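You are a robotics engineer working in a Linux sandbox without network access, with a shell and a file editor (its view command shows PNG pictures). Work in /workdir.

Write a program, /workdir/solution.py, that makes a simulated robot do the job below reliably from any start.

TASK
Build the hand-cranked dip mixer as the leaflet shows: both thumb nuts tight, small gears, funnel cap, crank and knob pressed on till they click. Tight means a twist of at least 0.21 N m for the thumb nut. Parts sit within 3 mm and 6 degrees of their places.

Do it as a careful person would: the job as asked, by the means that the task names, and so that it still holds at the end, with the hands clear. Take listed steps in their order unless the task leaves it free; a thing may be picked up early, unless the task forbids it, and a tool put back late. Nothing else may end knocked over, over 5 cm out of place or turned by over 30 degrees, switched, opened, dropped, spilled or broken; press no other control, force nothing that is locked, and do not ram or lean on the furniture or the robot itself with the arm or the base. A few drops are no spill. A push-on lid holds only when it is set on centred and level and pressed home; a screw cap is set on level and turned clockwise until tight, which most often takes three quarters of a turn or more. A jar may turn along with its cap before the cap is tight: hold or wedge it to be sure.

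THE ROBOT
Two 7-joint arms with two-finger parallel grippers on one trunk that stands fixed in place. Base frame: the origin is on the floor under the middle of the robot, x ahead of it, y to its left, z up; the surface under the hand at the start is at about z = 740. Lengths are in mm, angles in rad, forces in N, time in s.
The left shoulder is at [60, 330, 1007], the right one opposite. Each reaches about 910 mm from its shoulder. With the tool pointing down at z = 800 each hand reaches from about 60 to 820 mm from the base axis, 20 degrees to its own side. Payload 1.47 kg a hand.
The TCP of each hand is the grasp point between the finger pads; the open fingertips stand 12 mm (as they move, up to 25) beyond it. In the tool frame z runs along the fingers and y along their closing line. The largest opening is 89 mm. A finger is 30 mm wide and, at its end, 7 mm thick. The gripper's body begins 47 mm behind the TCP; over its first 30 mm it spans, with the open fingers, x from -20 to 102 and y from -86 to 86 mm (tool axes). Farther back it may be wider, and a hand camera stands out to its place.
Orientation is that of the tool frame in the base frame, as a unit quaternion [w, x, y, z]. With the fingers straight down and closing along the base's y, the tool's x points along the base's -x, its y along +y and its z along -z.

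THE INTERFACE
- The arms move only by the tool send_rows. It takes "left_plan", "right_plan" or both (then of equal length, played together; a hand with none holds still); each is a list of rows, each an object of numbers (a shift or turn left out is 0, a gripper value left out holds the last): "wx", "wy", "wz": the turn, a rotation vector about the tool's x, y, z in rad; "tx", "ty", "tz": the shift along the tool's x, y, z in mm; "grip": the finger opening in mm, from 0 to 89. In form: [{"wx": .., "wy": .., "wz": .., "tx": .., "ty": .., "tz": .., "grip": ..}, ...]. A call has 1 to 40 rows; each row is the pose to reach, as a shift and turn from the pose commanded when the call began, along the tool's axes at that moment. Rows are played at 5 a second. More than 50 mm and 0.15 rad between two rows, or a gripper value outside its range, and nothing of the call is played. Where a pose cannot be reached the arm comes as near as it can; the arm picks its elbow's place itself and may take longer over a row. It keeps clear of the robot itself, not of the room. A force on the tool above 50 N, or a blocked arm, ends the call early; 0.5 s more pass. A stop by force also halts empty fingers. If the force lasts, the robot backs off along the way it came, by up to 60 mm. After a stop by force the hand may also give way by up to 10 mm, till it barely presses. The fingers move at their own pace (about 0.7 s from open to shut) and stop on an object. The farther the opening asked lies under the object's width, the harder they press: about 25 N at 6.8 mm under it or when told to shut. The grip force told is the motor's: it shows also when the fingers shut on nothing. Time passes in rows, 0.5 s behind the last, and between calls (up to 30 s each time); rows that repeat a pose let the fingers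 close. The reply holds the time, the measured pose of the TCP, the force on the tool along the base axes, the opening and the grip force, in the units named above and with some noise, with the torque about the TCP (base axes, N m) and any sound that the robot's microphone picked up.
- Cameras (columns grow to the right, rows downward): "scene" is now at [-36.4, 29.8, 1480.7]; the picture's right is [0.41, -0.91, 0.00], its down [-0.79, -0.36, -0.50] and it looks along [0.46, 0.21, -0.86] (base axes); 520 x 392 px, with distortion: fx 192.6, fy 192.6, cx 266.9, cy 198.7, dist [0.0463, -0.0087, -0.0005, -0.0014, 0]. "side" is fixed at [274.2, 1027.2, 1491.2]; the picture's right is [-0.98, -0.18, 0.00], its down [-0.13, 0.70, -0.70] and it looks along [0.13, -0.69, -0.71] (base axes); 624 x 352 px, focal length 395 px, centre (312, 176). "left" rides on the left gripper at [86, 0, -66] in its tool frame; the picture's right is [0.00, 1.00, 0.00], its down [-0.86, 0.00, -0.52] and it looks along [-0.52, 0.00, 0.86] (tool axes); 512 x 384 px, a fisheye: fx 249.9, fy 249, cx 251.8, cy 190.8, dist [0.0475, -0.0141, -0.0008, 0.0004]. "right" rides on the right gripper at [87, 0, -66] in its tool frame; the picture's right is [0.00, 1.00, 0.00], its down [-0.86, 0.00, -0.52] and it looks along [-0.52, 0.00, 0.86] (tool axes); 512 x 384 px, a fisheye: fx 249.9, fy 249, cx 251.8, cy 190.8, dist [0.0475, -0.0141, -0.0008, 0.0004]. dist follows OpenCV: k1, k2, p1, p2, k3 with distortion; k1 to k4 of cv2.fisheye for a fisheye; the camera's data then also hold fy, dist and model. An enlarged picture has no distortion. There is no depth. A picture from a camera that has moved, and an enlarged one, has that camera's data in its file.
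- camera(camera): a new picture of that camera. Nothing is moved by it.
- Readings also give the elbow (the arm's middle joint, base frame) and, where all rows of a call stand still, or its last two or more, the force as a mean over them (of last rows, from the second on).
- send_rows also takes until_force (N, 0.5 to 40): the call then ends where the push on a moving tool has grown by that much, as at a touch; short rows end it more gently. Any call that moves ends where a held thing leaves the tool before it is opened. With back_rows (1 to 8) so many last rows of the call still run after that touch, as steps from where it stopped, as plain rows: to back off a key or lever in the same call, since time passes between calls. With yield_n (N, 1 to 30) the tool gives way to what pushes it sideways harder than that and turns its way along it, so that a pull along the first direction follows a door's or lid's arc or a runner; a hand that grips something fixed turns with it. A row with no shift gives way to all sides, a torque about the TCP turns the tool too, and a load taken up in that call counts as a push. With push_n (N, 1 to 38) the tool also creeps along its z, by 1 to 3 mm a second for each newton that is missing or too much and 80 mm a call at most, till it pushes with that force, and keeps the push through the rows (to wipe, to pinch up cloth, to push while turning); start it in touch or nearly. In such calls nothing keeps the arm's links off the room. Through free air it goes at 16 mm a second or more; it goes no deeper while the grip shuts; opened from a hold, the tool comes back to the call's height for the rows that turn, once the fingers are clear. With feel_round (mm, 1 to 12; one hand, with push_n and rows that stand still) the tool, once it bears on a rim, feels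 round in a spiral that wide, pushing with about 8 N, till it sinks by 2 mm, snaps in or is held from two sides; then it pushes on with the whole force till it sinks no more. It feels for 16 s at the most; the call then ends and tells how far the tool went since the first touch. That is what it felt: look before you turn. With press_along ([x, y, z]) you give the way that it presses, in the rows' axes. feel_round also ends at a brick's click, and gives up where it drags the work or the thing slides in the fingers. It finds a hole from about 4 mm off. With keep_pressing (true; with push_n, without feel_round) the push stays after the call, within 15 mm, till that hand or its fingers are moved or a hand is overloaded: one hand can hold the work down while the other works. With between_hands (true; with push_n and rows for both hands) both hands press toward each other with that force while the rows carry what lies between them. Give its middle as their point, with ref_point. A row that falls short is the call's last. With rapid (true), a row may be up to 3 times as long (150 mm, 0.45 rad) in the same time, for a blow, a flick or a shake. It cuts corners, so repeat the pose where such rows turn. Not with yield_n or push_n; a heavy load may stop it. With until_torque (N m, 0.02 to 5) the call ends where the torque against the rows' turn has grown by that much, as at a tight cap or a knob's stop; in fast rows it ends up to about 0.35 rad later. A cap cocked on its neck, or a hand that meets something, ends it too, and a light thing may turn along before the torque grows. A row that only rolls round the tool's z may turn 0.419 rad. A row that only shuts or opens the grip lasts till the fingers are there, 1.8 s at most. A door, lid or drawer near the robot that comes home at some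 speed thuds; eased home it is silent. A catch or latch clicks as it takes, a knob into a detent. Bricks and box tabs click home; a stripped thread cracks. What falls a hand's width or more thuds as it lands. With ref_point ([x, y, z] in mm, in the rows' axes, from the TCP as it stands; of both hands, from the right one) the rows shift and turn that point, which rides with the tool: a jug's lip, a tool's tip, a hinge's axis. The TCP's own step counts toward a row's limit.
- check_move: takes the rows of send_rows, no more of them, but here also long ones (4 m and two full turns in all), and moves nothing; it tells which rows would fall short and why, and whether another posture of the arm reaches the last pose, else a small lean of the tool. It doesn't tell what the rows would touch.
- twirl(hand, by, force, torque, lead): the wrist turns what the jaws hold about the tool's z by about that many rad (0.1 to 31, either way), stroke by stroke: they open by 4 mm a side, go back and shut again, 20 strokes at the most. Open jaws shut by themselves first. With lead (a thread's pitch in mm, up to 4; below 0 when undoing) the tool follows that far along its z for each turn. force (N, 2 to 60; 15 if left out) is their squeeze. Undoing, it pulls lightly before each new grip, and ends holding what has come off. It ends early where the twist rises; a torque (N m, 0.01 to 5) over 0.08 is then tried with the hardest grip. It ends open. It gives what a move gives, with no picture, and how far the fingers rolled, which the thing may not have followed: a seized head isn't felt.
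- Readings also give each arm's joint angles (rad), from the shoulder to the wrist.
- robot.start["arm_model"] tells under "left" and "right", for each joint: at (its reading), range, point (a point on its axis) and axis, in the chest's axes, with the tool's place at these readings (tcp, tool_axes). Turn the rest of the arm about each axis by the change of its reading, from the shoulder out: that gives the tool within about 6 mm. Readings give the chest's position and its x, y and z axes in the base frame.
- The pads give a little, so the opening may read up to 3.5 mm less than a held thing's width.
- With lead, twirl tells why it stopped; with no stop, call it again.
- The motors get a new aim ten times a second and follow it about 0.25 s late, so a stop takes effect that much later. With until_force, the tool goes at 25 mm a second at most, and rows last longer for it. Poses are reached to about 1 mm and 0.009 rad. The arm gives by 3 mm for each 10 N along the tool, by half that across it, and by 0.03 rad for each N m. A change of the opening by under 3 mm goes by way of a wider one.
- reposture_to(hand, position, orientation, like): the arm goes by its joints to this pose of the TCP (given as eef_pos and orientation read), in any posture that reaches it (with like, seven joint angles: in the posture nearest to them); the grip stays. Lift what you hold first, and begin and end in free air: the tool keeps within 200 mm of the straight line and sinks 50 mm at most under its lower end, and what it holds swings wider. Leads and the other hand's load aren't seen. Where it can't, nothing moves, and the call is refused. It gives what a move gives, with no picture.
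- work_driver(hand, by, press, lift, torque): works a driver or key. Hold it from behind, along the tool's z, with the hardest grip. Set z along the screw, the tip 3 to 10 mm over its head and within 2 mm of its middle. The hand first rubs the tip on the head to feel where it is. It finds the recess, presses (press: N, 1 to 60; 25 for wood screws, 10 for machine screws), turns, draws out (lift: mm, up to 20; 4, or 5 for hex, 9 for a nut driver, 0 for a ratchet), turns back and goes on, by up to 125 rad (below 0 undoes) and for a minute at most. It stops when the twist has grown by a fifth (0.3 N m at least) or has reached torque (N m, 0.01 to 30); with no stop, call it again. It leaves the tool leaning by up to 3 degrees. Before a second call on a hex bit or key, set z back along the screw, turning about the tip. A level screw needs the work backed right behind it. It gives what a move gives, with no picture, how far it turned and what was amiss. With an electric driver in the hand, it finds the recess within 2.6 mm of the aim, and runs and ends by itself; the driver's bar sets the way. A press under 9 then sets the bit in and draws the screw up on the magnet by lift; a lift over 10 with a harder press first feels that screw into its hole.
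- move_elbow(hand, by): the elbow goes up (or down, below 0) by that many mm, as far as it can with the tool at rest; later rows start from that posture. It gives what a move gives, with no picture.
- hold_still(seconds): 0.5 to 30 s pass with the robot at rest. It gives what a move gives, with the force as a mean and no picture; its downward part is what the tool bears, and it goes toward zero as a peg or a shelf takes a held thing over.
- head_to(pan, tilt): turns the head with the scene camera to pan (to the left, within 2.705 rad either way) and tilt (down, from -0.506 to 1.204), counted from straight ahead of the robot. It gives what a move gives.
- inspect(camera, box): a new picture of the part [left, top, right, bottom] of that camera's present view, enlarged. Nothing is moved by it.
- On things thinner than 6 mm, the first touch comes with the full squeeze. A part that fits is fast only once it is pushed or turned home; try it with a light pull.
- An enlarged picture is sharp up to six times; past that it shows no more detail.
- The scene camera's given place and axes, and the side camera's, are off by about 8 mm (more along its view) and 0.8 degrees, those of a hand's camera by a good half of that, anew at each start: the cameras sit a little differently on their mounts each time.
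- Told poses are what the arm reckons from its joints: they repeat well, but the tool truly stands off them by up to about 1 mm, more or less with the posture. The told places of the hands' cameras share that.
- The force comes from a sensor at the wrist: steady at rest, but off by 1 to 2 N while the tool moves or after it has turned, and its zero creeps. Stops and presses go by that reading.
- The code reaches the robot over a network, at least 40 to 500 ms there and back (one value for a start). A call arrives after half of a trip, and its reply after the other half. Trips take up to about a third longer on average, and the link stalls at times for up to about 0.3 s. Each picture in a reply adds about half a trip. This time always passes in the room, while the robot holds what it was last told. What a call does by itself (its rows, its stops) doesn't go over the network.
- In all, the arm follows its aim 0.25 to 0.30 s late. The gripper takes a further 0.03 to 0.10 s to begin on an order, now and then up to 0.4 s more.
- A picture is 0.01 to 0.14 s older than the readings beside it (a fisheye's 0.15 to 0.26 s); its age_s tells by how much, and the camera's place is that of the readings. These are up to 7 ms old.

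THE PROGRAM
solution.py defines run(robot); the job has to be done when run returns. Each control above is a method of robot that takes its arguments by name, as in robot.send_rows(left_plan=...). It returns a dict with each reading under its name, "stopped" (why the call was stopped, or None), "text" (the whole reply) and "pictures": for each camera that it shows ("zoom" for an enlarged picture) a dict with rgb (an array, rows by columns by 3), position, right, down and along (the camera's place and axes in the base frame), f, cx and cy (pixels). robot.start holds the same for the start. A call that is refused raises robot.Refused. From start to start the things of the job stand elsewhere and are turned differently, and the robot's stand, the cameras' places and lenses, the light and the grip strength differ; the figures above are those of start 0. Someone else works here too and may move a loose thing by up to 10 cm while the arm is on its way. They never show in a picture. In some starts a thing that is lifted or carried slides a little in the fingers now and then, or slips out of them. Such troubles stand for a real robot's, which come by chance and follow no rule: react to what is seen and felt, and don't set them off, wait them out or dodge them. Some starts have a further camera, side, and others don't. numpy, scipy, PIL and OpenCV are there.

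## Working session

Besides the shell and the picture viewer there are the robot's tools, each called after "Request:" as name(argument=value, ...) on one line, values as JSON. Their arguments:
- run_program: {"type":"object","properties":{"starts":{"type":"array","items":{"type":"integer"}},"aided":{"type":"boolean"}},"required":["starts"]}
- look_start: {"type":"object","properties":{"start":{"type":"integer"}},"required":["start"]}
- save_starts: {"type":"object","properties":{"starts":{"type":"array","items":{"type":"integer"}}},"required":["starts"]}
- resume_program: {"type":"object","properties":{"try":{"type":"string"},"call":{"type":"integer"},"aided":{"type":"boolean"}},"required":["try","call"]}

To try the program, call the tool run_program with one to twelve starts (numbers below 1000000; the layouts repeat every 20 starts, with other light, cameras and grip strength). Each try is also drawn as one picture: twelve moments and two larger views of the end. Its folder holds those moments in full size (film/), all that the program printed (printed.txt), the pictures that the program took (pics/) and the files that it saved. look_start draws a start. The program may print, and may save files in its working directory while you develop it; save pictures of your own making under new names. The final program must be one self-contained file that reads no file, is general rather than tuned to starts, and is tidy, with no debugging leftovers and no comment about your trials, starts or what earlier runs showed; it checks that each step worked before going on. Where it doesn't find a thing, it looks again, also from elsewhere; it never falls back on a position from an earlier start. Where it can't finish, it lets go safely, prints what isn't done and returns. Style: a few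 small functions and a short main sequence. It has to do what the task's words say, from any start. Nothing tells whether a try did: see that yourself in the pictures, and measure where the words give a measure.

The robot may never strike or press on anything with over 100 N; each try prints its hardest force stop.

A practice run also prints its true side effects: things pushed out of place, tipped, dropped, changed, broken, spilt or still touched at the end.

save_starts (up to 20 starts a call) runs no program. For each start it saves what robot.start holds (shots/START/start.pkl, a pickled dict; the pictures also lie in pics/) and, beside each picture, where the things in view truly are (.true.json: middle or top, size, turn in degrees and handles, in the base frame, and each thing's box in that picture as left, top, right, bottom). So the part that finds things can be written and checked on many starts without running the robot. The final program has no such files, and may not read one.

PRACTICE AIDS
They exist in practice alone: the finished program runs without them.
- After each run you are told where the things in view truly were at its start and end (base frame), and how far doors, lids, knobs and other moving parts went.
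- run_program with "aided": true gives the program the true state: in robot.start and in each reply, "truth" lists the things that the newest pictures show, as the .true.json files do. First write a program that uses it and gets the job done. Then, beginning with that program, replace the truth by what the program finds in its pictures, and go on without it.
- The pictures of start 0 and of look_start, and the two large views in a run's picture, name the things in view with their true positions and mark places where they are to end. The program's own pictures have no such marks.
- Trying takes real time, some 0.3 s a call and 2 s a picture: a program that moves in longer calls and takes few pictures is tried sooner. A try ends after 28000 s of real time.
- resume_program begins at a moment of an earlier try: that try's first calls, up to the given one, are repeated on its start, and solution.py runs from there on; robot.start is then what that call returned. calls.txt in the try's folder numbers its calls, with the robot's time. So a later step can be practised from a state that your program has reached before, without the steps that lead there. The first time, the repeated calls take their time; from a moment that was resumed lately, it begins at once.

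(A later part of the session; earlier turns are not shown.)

View /workdir/dev/o.png

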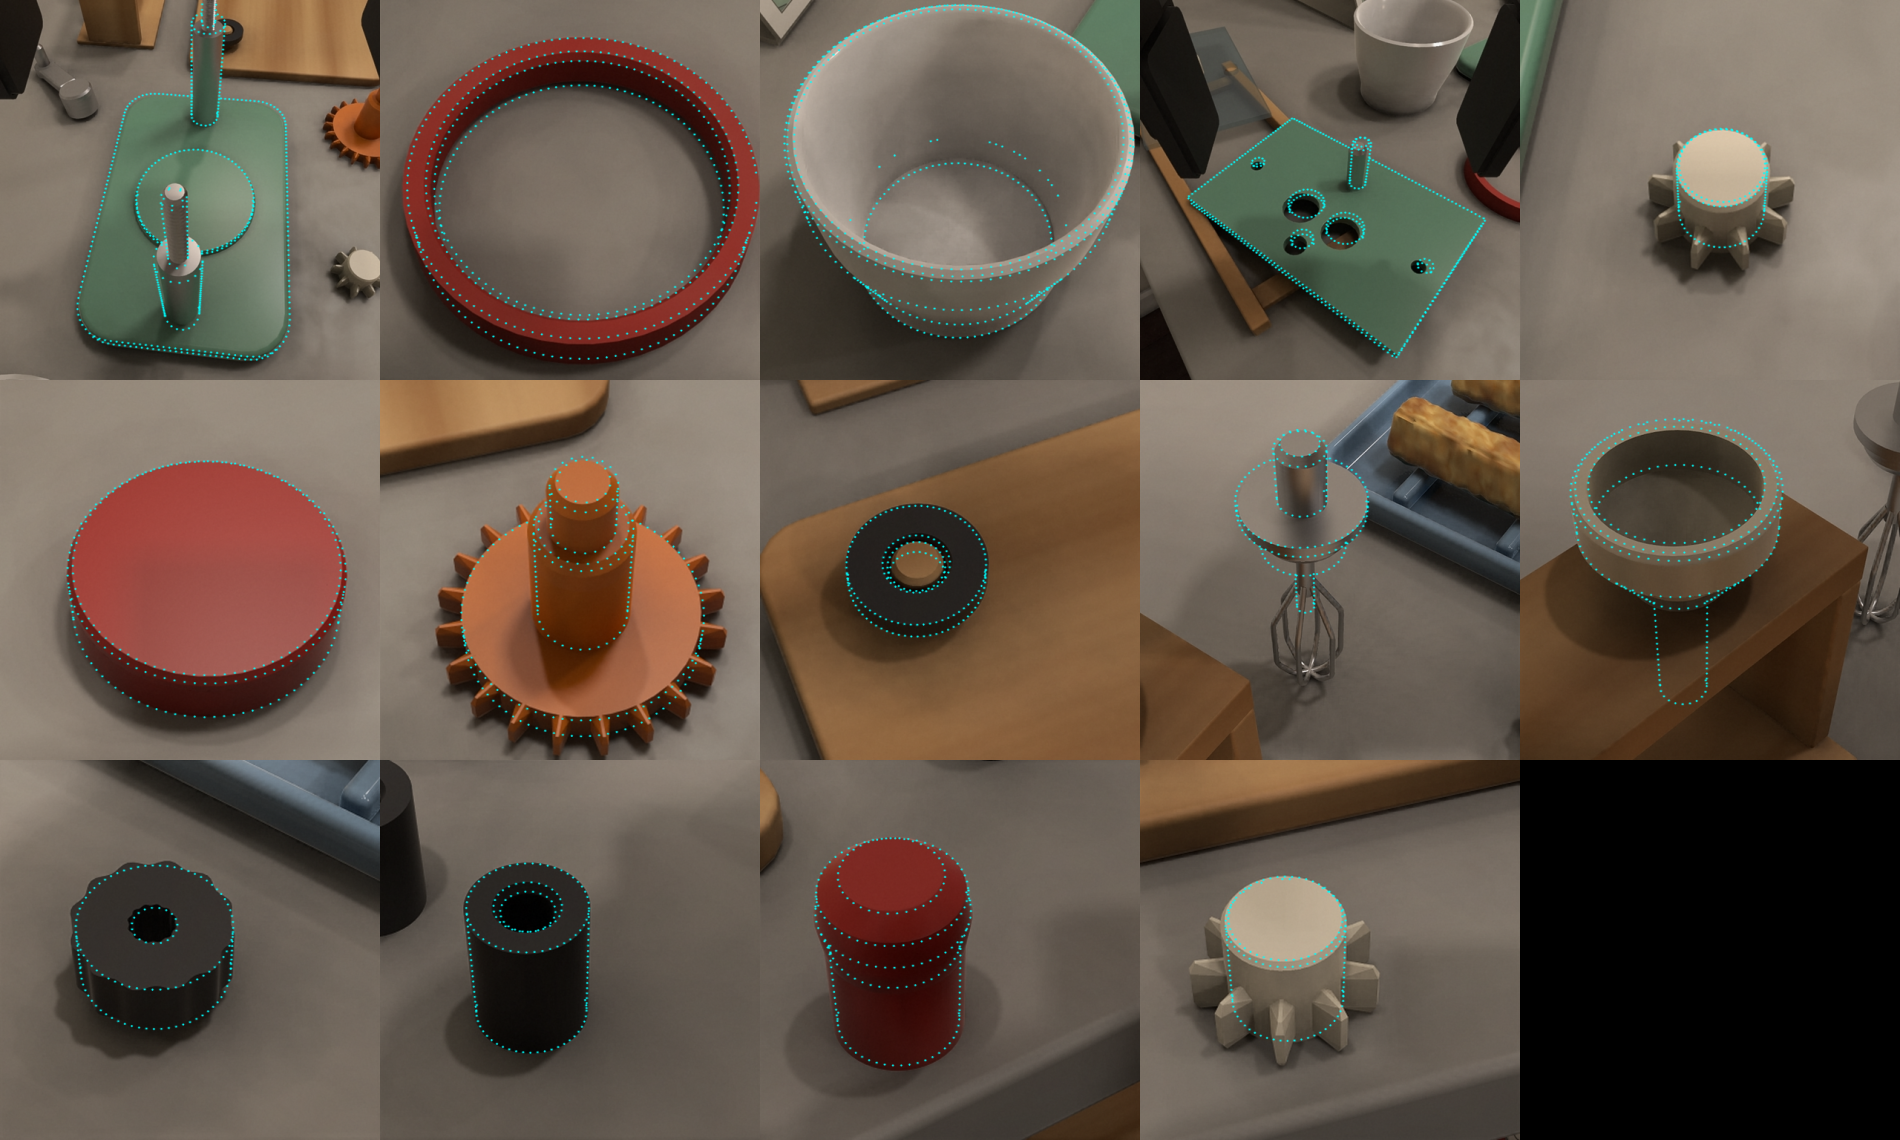

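```bash
cd /workdir && ls -la . src dev | head -120
```

```text
.:
total 44
drwxr-xr-x  8 agent agent 4096 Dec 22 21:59 .
drwxr-xr-x 22 root  root  4096 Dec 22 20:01 ..
drwxr-xr-x  3 agent agent 4096 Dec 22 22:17 dev
drwxr-xr-x  2 agent agent 4096 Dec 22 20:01 pics
drwxr-xr-x 29 agent agent 4096 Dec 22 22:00 runs
drwxr-xr-x 22 agent agent 4096 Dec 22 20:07 shots
-rw-r--r--  1 agent agent 7281 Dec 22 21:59 solution.py
drwxr-xr-x  2 agent agent 4096 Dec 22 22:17 src
drwxr-xr-x  3 agent agent 4096 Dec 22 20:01 start0

dev:
total 89692
drwxr-xr-x 3 agent agent     4096 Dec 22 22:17 .
drwxr-xr-x 8 agent agent     4096 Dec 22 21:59 ..
drwxr-xr-x 2 agent agent     4096 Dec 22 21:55 S
-rw-r--r-- 1 agent agent  3609264 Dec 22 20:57 all0.png
-rw-r--r-- 1 agent agent  3586250 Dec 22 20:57 all1.png
-rw-r--r-- 1 agent agent     2457 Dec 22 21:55 ba.py
-rw-r--r-- 1 agent agent     5058 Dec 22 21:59 base_lib.py
-rw-r--r-- 1 agent agent     3493 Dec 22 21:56 cal_ba.pkl
-rw-r--r-- 1 agent agent 48799665 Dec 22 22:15 close12.pkl
-rw-r--r-- 1 agent agent      913 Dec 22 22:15 g.py
-rw-r--r-- 1 agent agent     2703 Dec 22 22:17 j12.pkl
-rw-r--r-- 1 agent agent     3885 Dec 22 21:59 kin.py
-rw-r--r-- 1 agent agent      991 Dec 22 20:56 leaf.py
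-rw-r--r-- 1 agent agent  4716297 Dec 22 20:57 leafA.png
-rw-r--r-- 1 agent agent  1322083 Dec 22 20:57 leafAs.png
-rw-r--r-- 1 agent agent  3108252 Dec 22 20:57 leafB.png
-rw-r--r-- 1 agent agent      634 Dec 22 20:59 lf.py
-rw-r--r-- 1 agent agent  3069886 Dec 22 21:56 m0.png
-rw-r--r-- 1 agent agent  3144815 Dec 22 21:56 m1.png
-rw-r--r-- 1 agent agent  3153371 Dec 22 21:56 m2.png
-rw-r--r-- 1 agent agent  3127691 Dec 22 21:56 m3.png
-rw-r--r-- 1 agent agent  3205214 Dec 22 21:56 m4.png
-rw-r--r-- 1 agent agent     2041 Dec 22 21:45 mini.py
-rw-r--r-- 1 agent agent     1015 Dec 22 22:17 models0.py
-rw-r--r-- 1 agent agent     1007 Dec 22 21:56 mosaic.py
-rw-r--r-- 1 agent agent  2173618 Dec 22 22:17 o.png
-rw-r--r-- 1 agent agent  2577383 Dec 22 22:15 o1.png
-rw-r--r-- 1 agent agent  2702729 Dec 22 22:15 o2.png
-rw-r--r-- 1 agent agent     1312 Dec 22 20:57 ortho.py
-rw-r--r-- 1 agent agent      480 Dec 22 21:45 sheet.py
-rw-r--r-- 1 agent agent  1175408 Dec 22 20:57 t1.png
-rw-r--r-- 1 agent agent  1078118 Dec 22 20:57 t2.png
-rw-r--r-- 1 agent agent  1185123 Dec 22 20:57 t3.png
-rw-r--r-- 1 agent agent      738 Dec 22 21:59 t_ik.py
-rw-r--r-- 1 agent agent      595 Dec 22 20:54 tab.py
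-rw-r--r-- 1 agent agent     2866 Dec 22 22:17 tomo.py

src:
total 24
drwxr-xr-x 2 agent agent 4096 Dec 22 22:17 .
drwxr-xr-x 8 agent agent 4096 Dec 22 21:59 ..
-rw-r--r-- 1 agent agent 1173 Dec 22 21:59 a_geom.py
-rw-r--r-- 1 agent agent 5487 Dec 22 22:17 b_shape.py
-rw-r--r-- 1 agent agent 3330 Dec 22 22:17 d_view.py
```

```bash
cd /workdir && cat src/a_geom.py src/b_shape.py src/d_view.py dev/kin.py
```

```text
import numpy as np
import cv2
from scipy import ndimage
from scipy.spatial import cKDTree
from scipy.spatial.transform import Rotation

# ---------------------------------------------------------------- poses (4 x 4, mm and rad)

X, Y, Z = np.eye(3)
TABLE = 740.0


def pose(shift=(0, 0, 0), turn=(0, 0, 0)):
    T = np.eye(4)
    T[:3, :3] = cv2.Rodrigues(np.array(turn, float))[0]
    T[:3, 3] = shift
    return T


DOWN = pose(turn=np.pi * Y)
inv = np.linalg.inv


def unit(v):
    return v / (np.linalg.norm(v, axis=-1, keepdims=True) + 1e-12)


def apply(T, points):
    return points @ T[:3, :3].T + T[:3, 3]


def turn_of(T):
    return Rotation.from_matrix(T[:3, :3]).as_rotvec()


def yaw_of(T):
    return np.arctan2(T[1, 0], T[0, 0])


def angle(a, b):
    return np.arccos(np.clip(unit(a) @ unit(b), -1, 1))


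def raised(T, dz):
    return pose(dz * Z) @ T


def turned(T, turn, point):
    """T turned about a point, both given in the base frame."""
    return pose(point, turn) @ pose(-np.asarray(point)) @ T


def gap(A, B):
    """Distance and angle between two poses."""
    return np.linalg.norm(A[:3, 3] - B[:3, 3]), np.linalg.norm(turn_of(inv(A) @ B))


# ---------------------------------------------------------------- shapes of the parts

def lathe(*profile, at=(0, 0)):
    """A turned solid; the profile lists radius, height, radius, height, ... from the bottom up."""
    return 'lathe', np.array(at, float), np.reshape(profile, (-1, 2)).astype(float)


def prism(outline, bottom, top):
    return 'prism', np.array(outline, float), (bottom, top)


def oblong(half_x, half_y, corner=0.0, at=(0, 0)):
    arc = np.linspace(0, np.pi / 2, 7 if corner else 1)
    return np.vstack([np.c_[np.cos(arc + k * np.pi / 2), np.sin(arc + k * np.pi / 2)] * corner
                      + np.multiply(signs, (half_x - corner, half_y - corner))
                      for k, signs in enumerate(((1, 1), (-1, 1), (-1, -1), (1, -1)))]) + at


def lobed(count, radii):
    """An outline with count equal teeth, each given as (share of the pitch, radius) pairs."""
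    share, radius = np.transpose(radii)
    turn = (np.arange(count)[:, None] + share).ravel() * 2 * np.pi / count
    return np.c_[np.cos(turn), np.sin(turn)] * np.tile(radius, count)[:, None]


def along(path, spacing):
    """Evenly spread points on a polyline, with their tangents."""
    steps = np.diff(path, axis=0)
    ends = np.r_[0, np.cumsum(np.linalg.norm(steps, axis=1))]
    count = max(1, int(ends[-1] / spacing))
    s = (np.arange(count) + 0.5) * ends[-1] / count
    i = np.searchsorted(ends, s) - 1
    return np.hstack([path[i] + unit(steps[i]) * (s - ends[i])[:, None], unit(steps[i])])


class Shape:
    """Solids less bores: their edges for fitting, and their bulk for hiding and for clearance."""
    CELL = 0.5

    def __init__(self, solids, bores=(), bulk=()):
        self.solids, self.bores = solids, bores
        paths = [path for piece in (*solids, *bores) for path in self.rims(piece)]
        corners = np.vstack(paths + [path for piece in bulk for path in self.rims(piece)])
        self.low, self.high = corners.min(0), corners.max(0)
        self.centre, self.radius = (self.low + self.high) / 2, np.linalg.norm(self.high - self.low) / 2
        self.spacing = self.radius ** 0.5 / 3.5
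        self.edges = np.vstack([along(path, self.spacing) for path in paths])
        self.origin = self.low - 2
        grid = self.fill((*solids, *bulk), bores)
        self.core = ndimage.binary_erosion(grid)
        skin = np.argwhere(grid & ~self.core)
        self.skin = skin[np.unique(skin // 5 @ [10 ** 6, 10 ** 3, 1], return_index=True)[1]] * self.CELL + self.origin

    @staticmethod
    def rims(piece):
        kind, plan, heights = piece
        if kind == 'prism':
            return [np.c_[np.vstack([plan, plan[:1]]), np.full(len(plan) + 1, z)] for z in heights]
        turn = np.linspace(0, 2 * np.pi, 145)
        return [np.c_[plan + r * np.c_[np.cos(turn), np.sin(turn)], np.full(145, z)] for r, z in heights]

    def fill(self, solids, bores):
        nx, ny, nz = np.ceil((self.high + 2 - self.origin) / self.CELL).astype(int)
        layers = np.zeros((nz, ny, nx), np.uint8)
        cells = lambda xy: np.round((xy - self.origin[:2]) / self.CELL * 16).astype(np.int32)
        for layer, z in zip(layers, self.origin[2] + self.CELL * np.arange(nz)):
            for value, pieces in ((1, solids), (0, bores)):
                for kind, plan, heights in pieces:
                    if kind == 'prism' and heights[0] <= z <= heights[1]:
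                        cv2.fillPoly(layer, [cells(plan)], value, shift=4)
                    elif kind == 'lathe' and heights[0, 1] <= z <= heights[-1, 1]:
                        r = np.interp(z, heights[:, 1], heights[:, 0]) / self.CELL + 0.5 - value
                        cv2.circle(layer, cells(plan).tolist(), int(16 * r), value, -1, shift=4)
        return layers.T > 0

    def contains(self, points):
        cells = np.clip(np.rint((points - self.origin) / self.CELL).astype(int), 0, np.array(self.core.shape) - 1)
        return self.core[cells[..., 0], cells[..., 1], cells[..., 2]]

    def hides(self, points, eye):
        """Which of the points this shape hides from the eye, all in its own frame."""
        rays = unit(eye - points)
        with np.errstate(divide='ignore', invalid='ignore'):
            bounds = np.sort([(self.low - points) / rays, (self.high - points) / rays], axis=0)
        near, far = np.maximum(bounds[0].max(1), 0.5), bounds[1].min(1)
        hidden = far > near
        if hidden.any():
            reach = np.linspace(near[hidden], far[hidden], 48).T
            hidden[hidden] = self.contains(points[hidden, None] + rays[hidden, None] * reach[..., None]).any(1)
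        return hidden

    def outline(self, eye):
        """Points and tangents of the edges and of the round walls' contours that the eye sees."""
        lines = [self.edges]
        for _, axis, profile in (piece for piece in self.solids if piece[0] == 'lathe'):
            dx, dy = eye[:2] - axis
            for (r0, z0), (r1, z1) in zip(profile, profile[1:]):
                lean = (r0 + (r1 - r0) * (eye[2] - z0) / max(z1 - z0, 1e-6)) / (np.hypot(dx, dy) + 1e-6)
                for side in (-1, 1) if z1 - z0 > 2 and abs(lean) < 1 else ():
                    turn = np.arctan2(dy, dx) + side * np.arccos(lean)
                    out = np.array([np.cos(turn), np.sin(turn)])
                    lines.append(along(np.array([[*axis + r0 * out, z0], [*axis + r1 * out, z1]]), self.spacing))
        lines = np.vstack(lines)
        return lines[~self.hides(lines[:, :3], eye)]


# ---------------------------------------------------------------- pictures and fitting shapes to them

class View:
    """An enlarged picture with its camera's pose; blockers are (shape, pose) pairs that may hide things."""

    def __init__(self, picture, mount=np.eye(4), blockers=()):
        axes = np.transpose([picture[name] for name in ('right', 'down', 'along')])
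        self.told = pose(picture['position'], Rotation.from_matrix(axes).as_rotvec())
        self.T = self.told @ mount
        self.f, self.middle = picture['f'], np.array([picture['cx'], picture['cy']])
        self.rgb, self.blockers, self.blurred = picture['rgb'], list(blockers), {}

    @property
    def eye(self):
        return self.T[:3, 3]

    def pixels(self, points):
        local = (points - self.eye) @ self.T[:3, :3]
        return (self.f * local[..., :2] / np.maximum(local[..., 2:], 1) + self.middle).astype(np.float32)

    def shows(self, points, border=4):
        pixels = self.pixels(points)
        seen = ((pixels > border) & (pixels < np.array(self.rgb.shape[1::-1]) - border)).all(-1)
        for shape, T in self.blockers:
            seen[seen] = ~shape.hides(apply(inv(T), points[seen]), apply(inv(T), self.eye))
        return seen

    def colours(self, points, blur):
        """Colours at an n x m x 3 array of points, blurred by about so many pixels."""
        level = max(0, round(2 * np.log2(blur / 0.8)))
        if level not in self.blurred:
            self.blurred[level] = cv2.GaussianBlur(self.rgb.astype(np.float32), None, 0.8 * 2 ** (level / 2))
        return cv2.remap(self.blurred[level], self.pixels(points), None, cv2.INTER_LINEAR, borderMode=cv2.BORDER_REPLICATE)


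def edge_profiles(view, shape, T, reach, count=16):
    """Across each visible edge point: how edge-like the picture is at offsets of up to reach mm."""
    lines = shape.outline(apply(inv(T), view.eye))
    lines = lines[view.shows(apply(T, lines[:, :3]))]
    if len(lines) < 8:
        return None
    points, tangents = apply(T, lines[:, :3]), lines[:, 3:] @ T[:3, :3].T
    across = unit(np.cross(tangents, points - view.eye))
    pixel = np.mean((points - view.eye) @ view.T[:3, 2]) / view.f
    step = max(reach / count, 0.5 * pixel)
    offsets = np.arange(-count - 1, count + 2) * step
    samples = points[:, None] + across[:, None] * offsets[:, None]
    colours = sum(view.colours(samples + tangents[:, None] * slide * min(shape.spacing / 3, 3 * step), step / pixel)
                  for slide in (-1, 0, 1)) / 3
    slope = np.linalg.norm(colours[:, 2:] - colours[:, :-2], axis=2)
    return points, across, offsets[1:-1], slope, pixel


def nearest_edges(offsets, slope, expected, width):
    """Offset and strength (0 to 1) of the best edge near the expected offset, for each profile."""
    left, middle, right = slope[:, :-2], slope[:, 1:-1], slope[:, 2:]
    floor = 2.0 + 2.5 * np.quantile(slope, 0.3)
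    strength = np.where((middle >= left) & (middle > right), middle ** 2 / (middle ** 2 + floor ** 2), 0)
    place = offsets[1:-1] + (offsets[1] - offsets[0]) * (right - left) / np.maximum(2 * (2 * middle - left - right), 1e-6)
    best = np.argmax(strength * np.exp(-0.5 * ((place - expected[:, None]) / width) ** 2), axis=1)
    rows = np.arange(len(best))
    return place[rows, best], strength[rows, best]
class Arm:
    def __init__(self, robot, side):
        self.robot, self.side = robot, side
        model = robot.start['arm_model'][side]
        chest = np.eye(4)
        chest[:3, :3], chest[:3, 3] = np.transpose(robot.start['chest axes']), robot.start['chest position']
        self.points = apply(chest, np.array(model['point']))
        self.axes = unit(np.array(model['axis']) @ chest[:3, :3].T)
        self.rest, self.limits = np.array(model['at']), np.array(model['range'])
        self.read(robot.start)
        self.rest_tool = self.aim = self.tool

    def read(self, reply):
        get = lambda name: np.array(reply[f'{self.side}_{name}'], float)
        self.tool = pose(get('eef_pos'), Rotation.from_quat(np.roll(get('orientation'), -1)).as_rotvec())
        self.joints, self.width, self.force = get('joint angles'), float(get('width')), get('contact_force')
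        self.reply = reply
        return reply

    def chain(self, q):
        T, points, axes = np.eye(4), [], []
        for p, a, by in zip(self.points, self.axes, q - self.rest):
            points.append(apply(T, p))
            axes.append(T[:3, :3] @ a)
            step = pose(turn=a * by)
            step[:3, 3] = p - step[:3, :3] @ p
            T = T @ step
        return T @ self.rest_tool, np.array(points), np.array(axes)

    def solve(self, goal, swivel=0.0):
        wrist = goal[:3, 3] - 247 * goal[:3, 2] - self.points[0]
        q = np.array([np.arctan2(wrist[1], wrist[0]) * self.axes[0][2] - swivel, 0, swivel, 1.9, 0, 1.3, 0])
        q[6] = 0
        T, _, axes = self.chain(q)
        q[6] = turn_of(goal @ inv(T)) @ axes[6]
        for _ in range(30):
            T, points, axes = self.chain(q)
            error = np.r_[(goal[:3, 3] - T[:3, 3]) / 300, turn_of(goal @ inv(T))]
            if np.abs(error).max() < 1e-3:
                q[6] = (q[6] + np.pi) % (2 * np.pi) - np.pi
                return q
            J = np.hstack([np.cross(axes, T[:3, 3] - points) / 300, axes]).T * [1, 1, 0, 1, 1, 1, 1]
            step = J.T @ np.linalg.solve(J @ J.T + 1e-3 * np.eye(6), error)
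            q += step * min(1, 0.5 / np.abs(step).max())
        return None

    def jump(self, goal, q=None):
        q = self.solve(goal) if q is None else q
        quat = np.roll(Rotation.from_matrix(goal[:3, :3]).as_quat(), 1)
        self.read(self.robot.reposture_to(hand=self.side, position=goal[:3, 3].tolist(), orientation=quat.tolist(), like=q.tolist()))
        self.aim = goal
        return self.reply

    def move(self, goal, grip=None, step=40, rest=1, **options):
        change = inv(self.aim) @ goal
        change = np.r_[turn_of(change), change[:3, 3]]
        n = int(max(1, np.linalg.norm(change[3:]) / step + 0.99, np.linalg.norm(change[:3]) / 0.14 + 0.99))
        rows = [dict(zip(('wx', 'wy', 'wz', 'tx', 'ty', 'tz'), (change * min(1, (i + 1) / n)).tolist())) for i in range(n + rest)]
        if grip is not None:
            for r in rows: r['grip'] = float(grip)
        self.read(self.robot.send_rows(**{self.side + '_plan': rows}, **options))
        self.aim = self.tool if self.reply['stopped'] else goal
        return self.reply

def project(c,P):
    d=np.asarray(P,float)-c['position']
    x,y,z=d@c['right'],d@c['down'],d@c['along']
    r=np.hypot(x,y)+1e-9;th=np.arctan2(r,z);td=th*(1+th*th*(.0475-.0141*th*th))
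    return np.stack([249.9*x/r*td+251.8,249*y/r*td+190.8],-1)
def shoot(arm,point,radius,tag=''):
    T=arm.tool;R=T[:3,:3]
    c=dict(position=apply(T,np.array([86.5,0,-66])),right=R@[0,1,0],down=R@[-.8555,0,-.5179],along=R@[-.5179,0,.8555])
    u,v=project(c,point);r=max(38,250*radius/np.linalg.norm(c['position']-point))
    p=arm.robot.inspect(camera=arm.side,box=[int(max(0,u-r)),int(max(0,v-r)),int(min(512,u+r)),int(min(384,v+r))])['pictures']['zoom']
    p.update(tag=tag,hand=arm.side,tool=T,w=arm.width,j=arm.joints)
    return p
```

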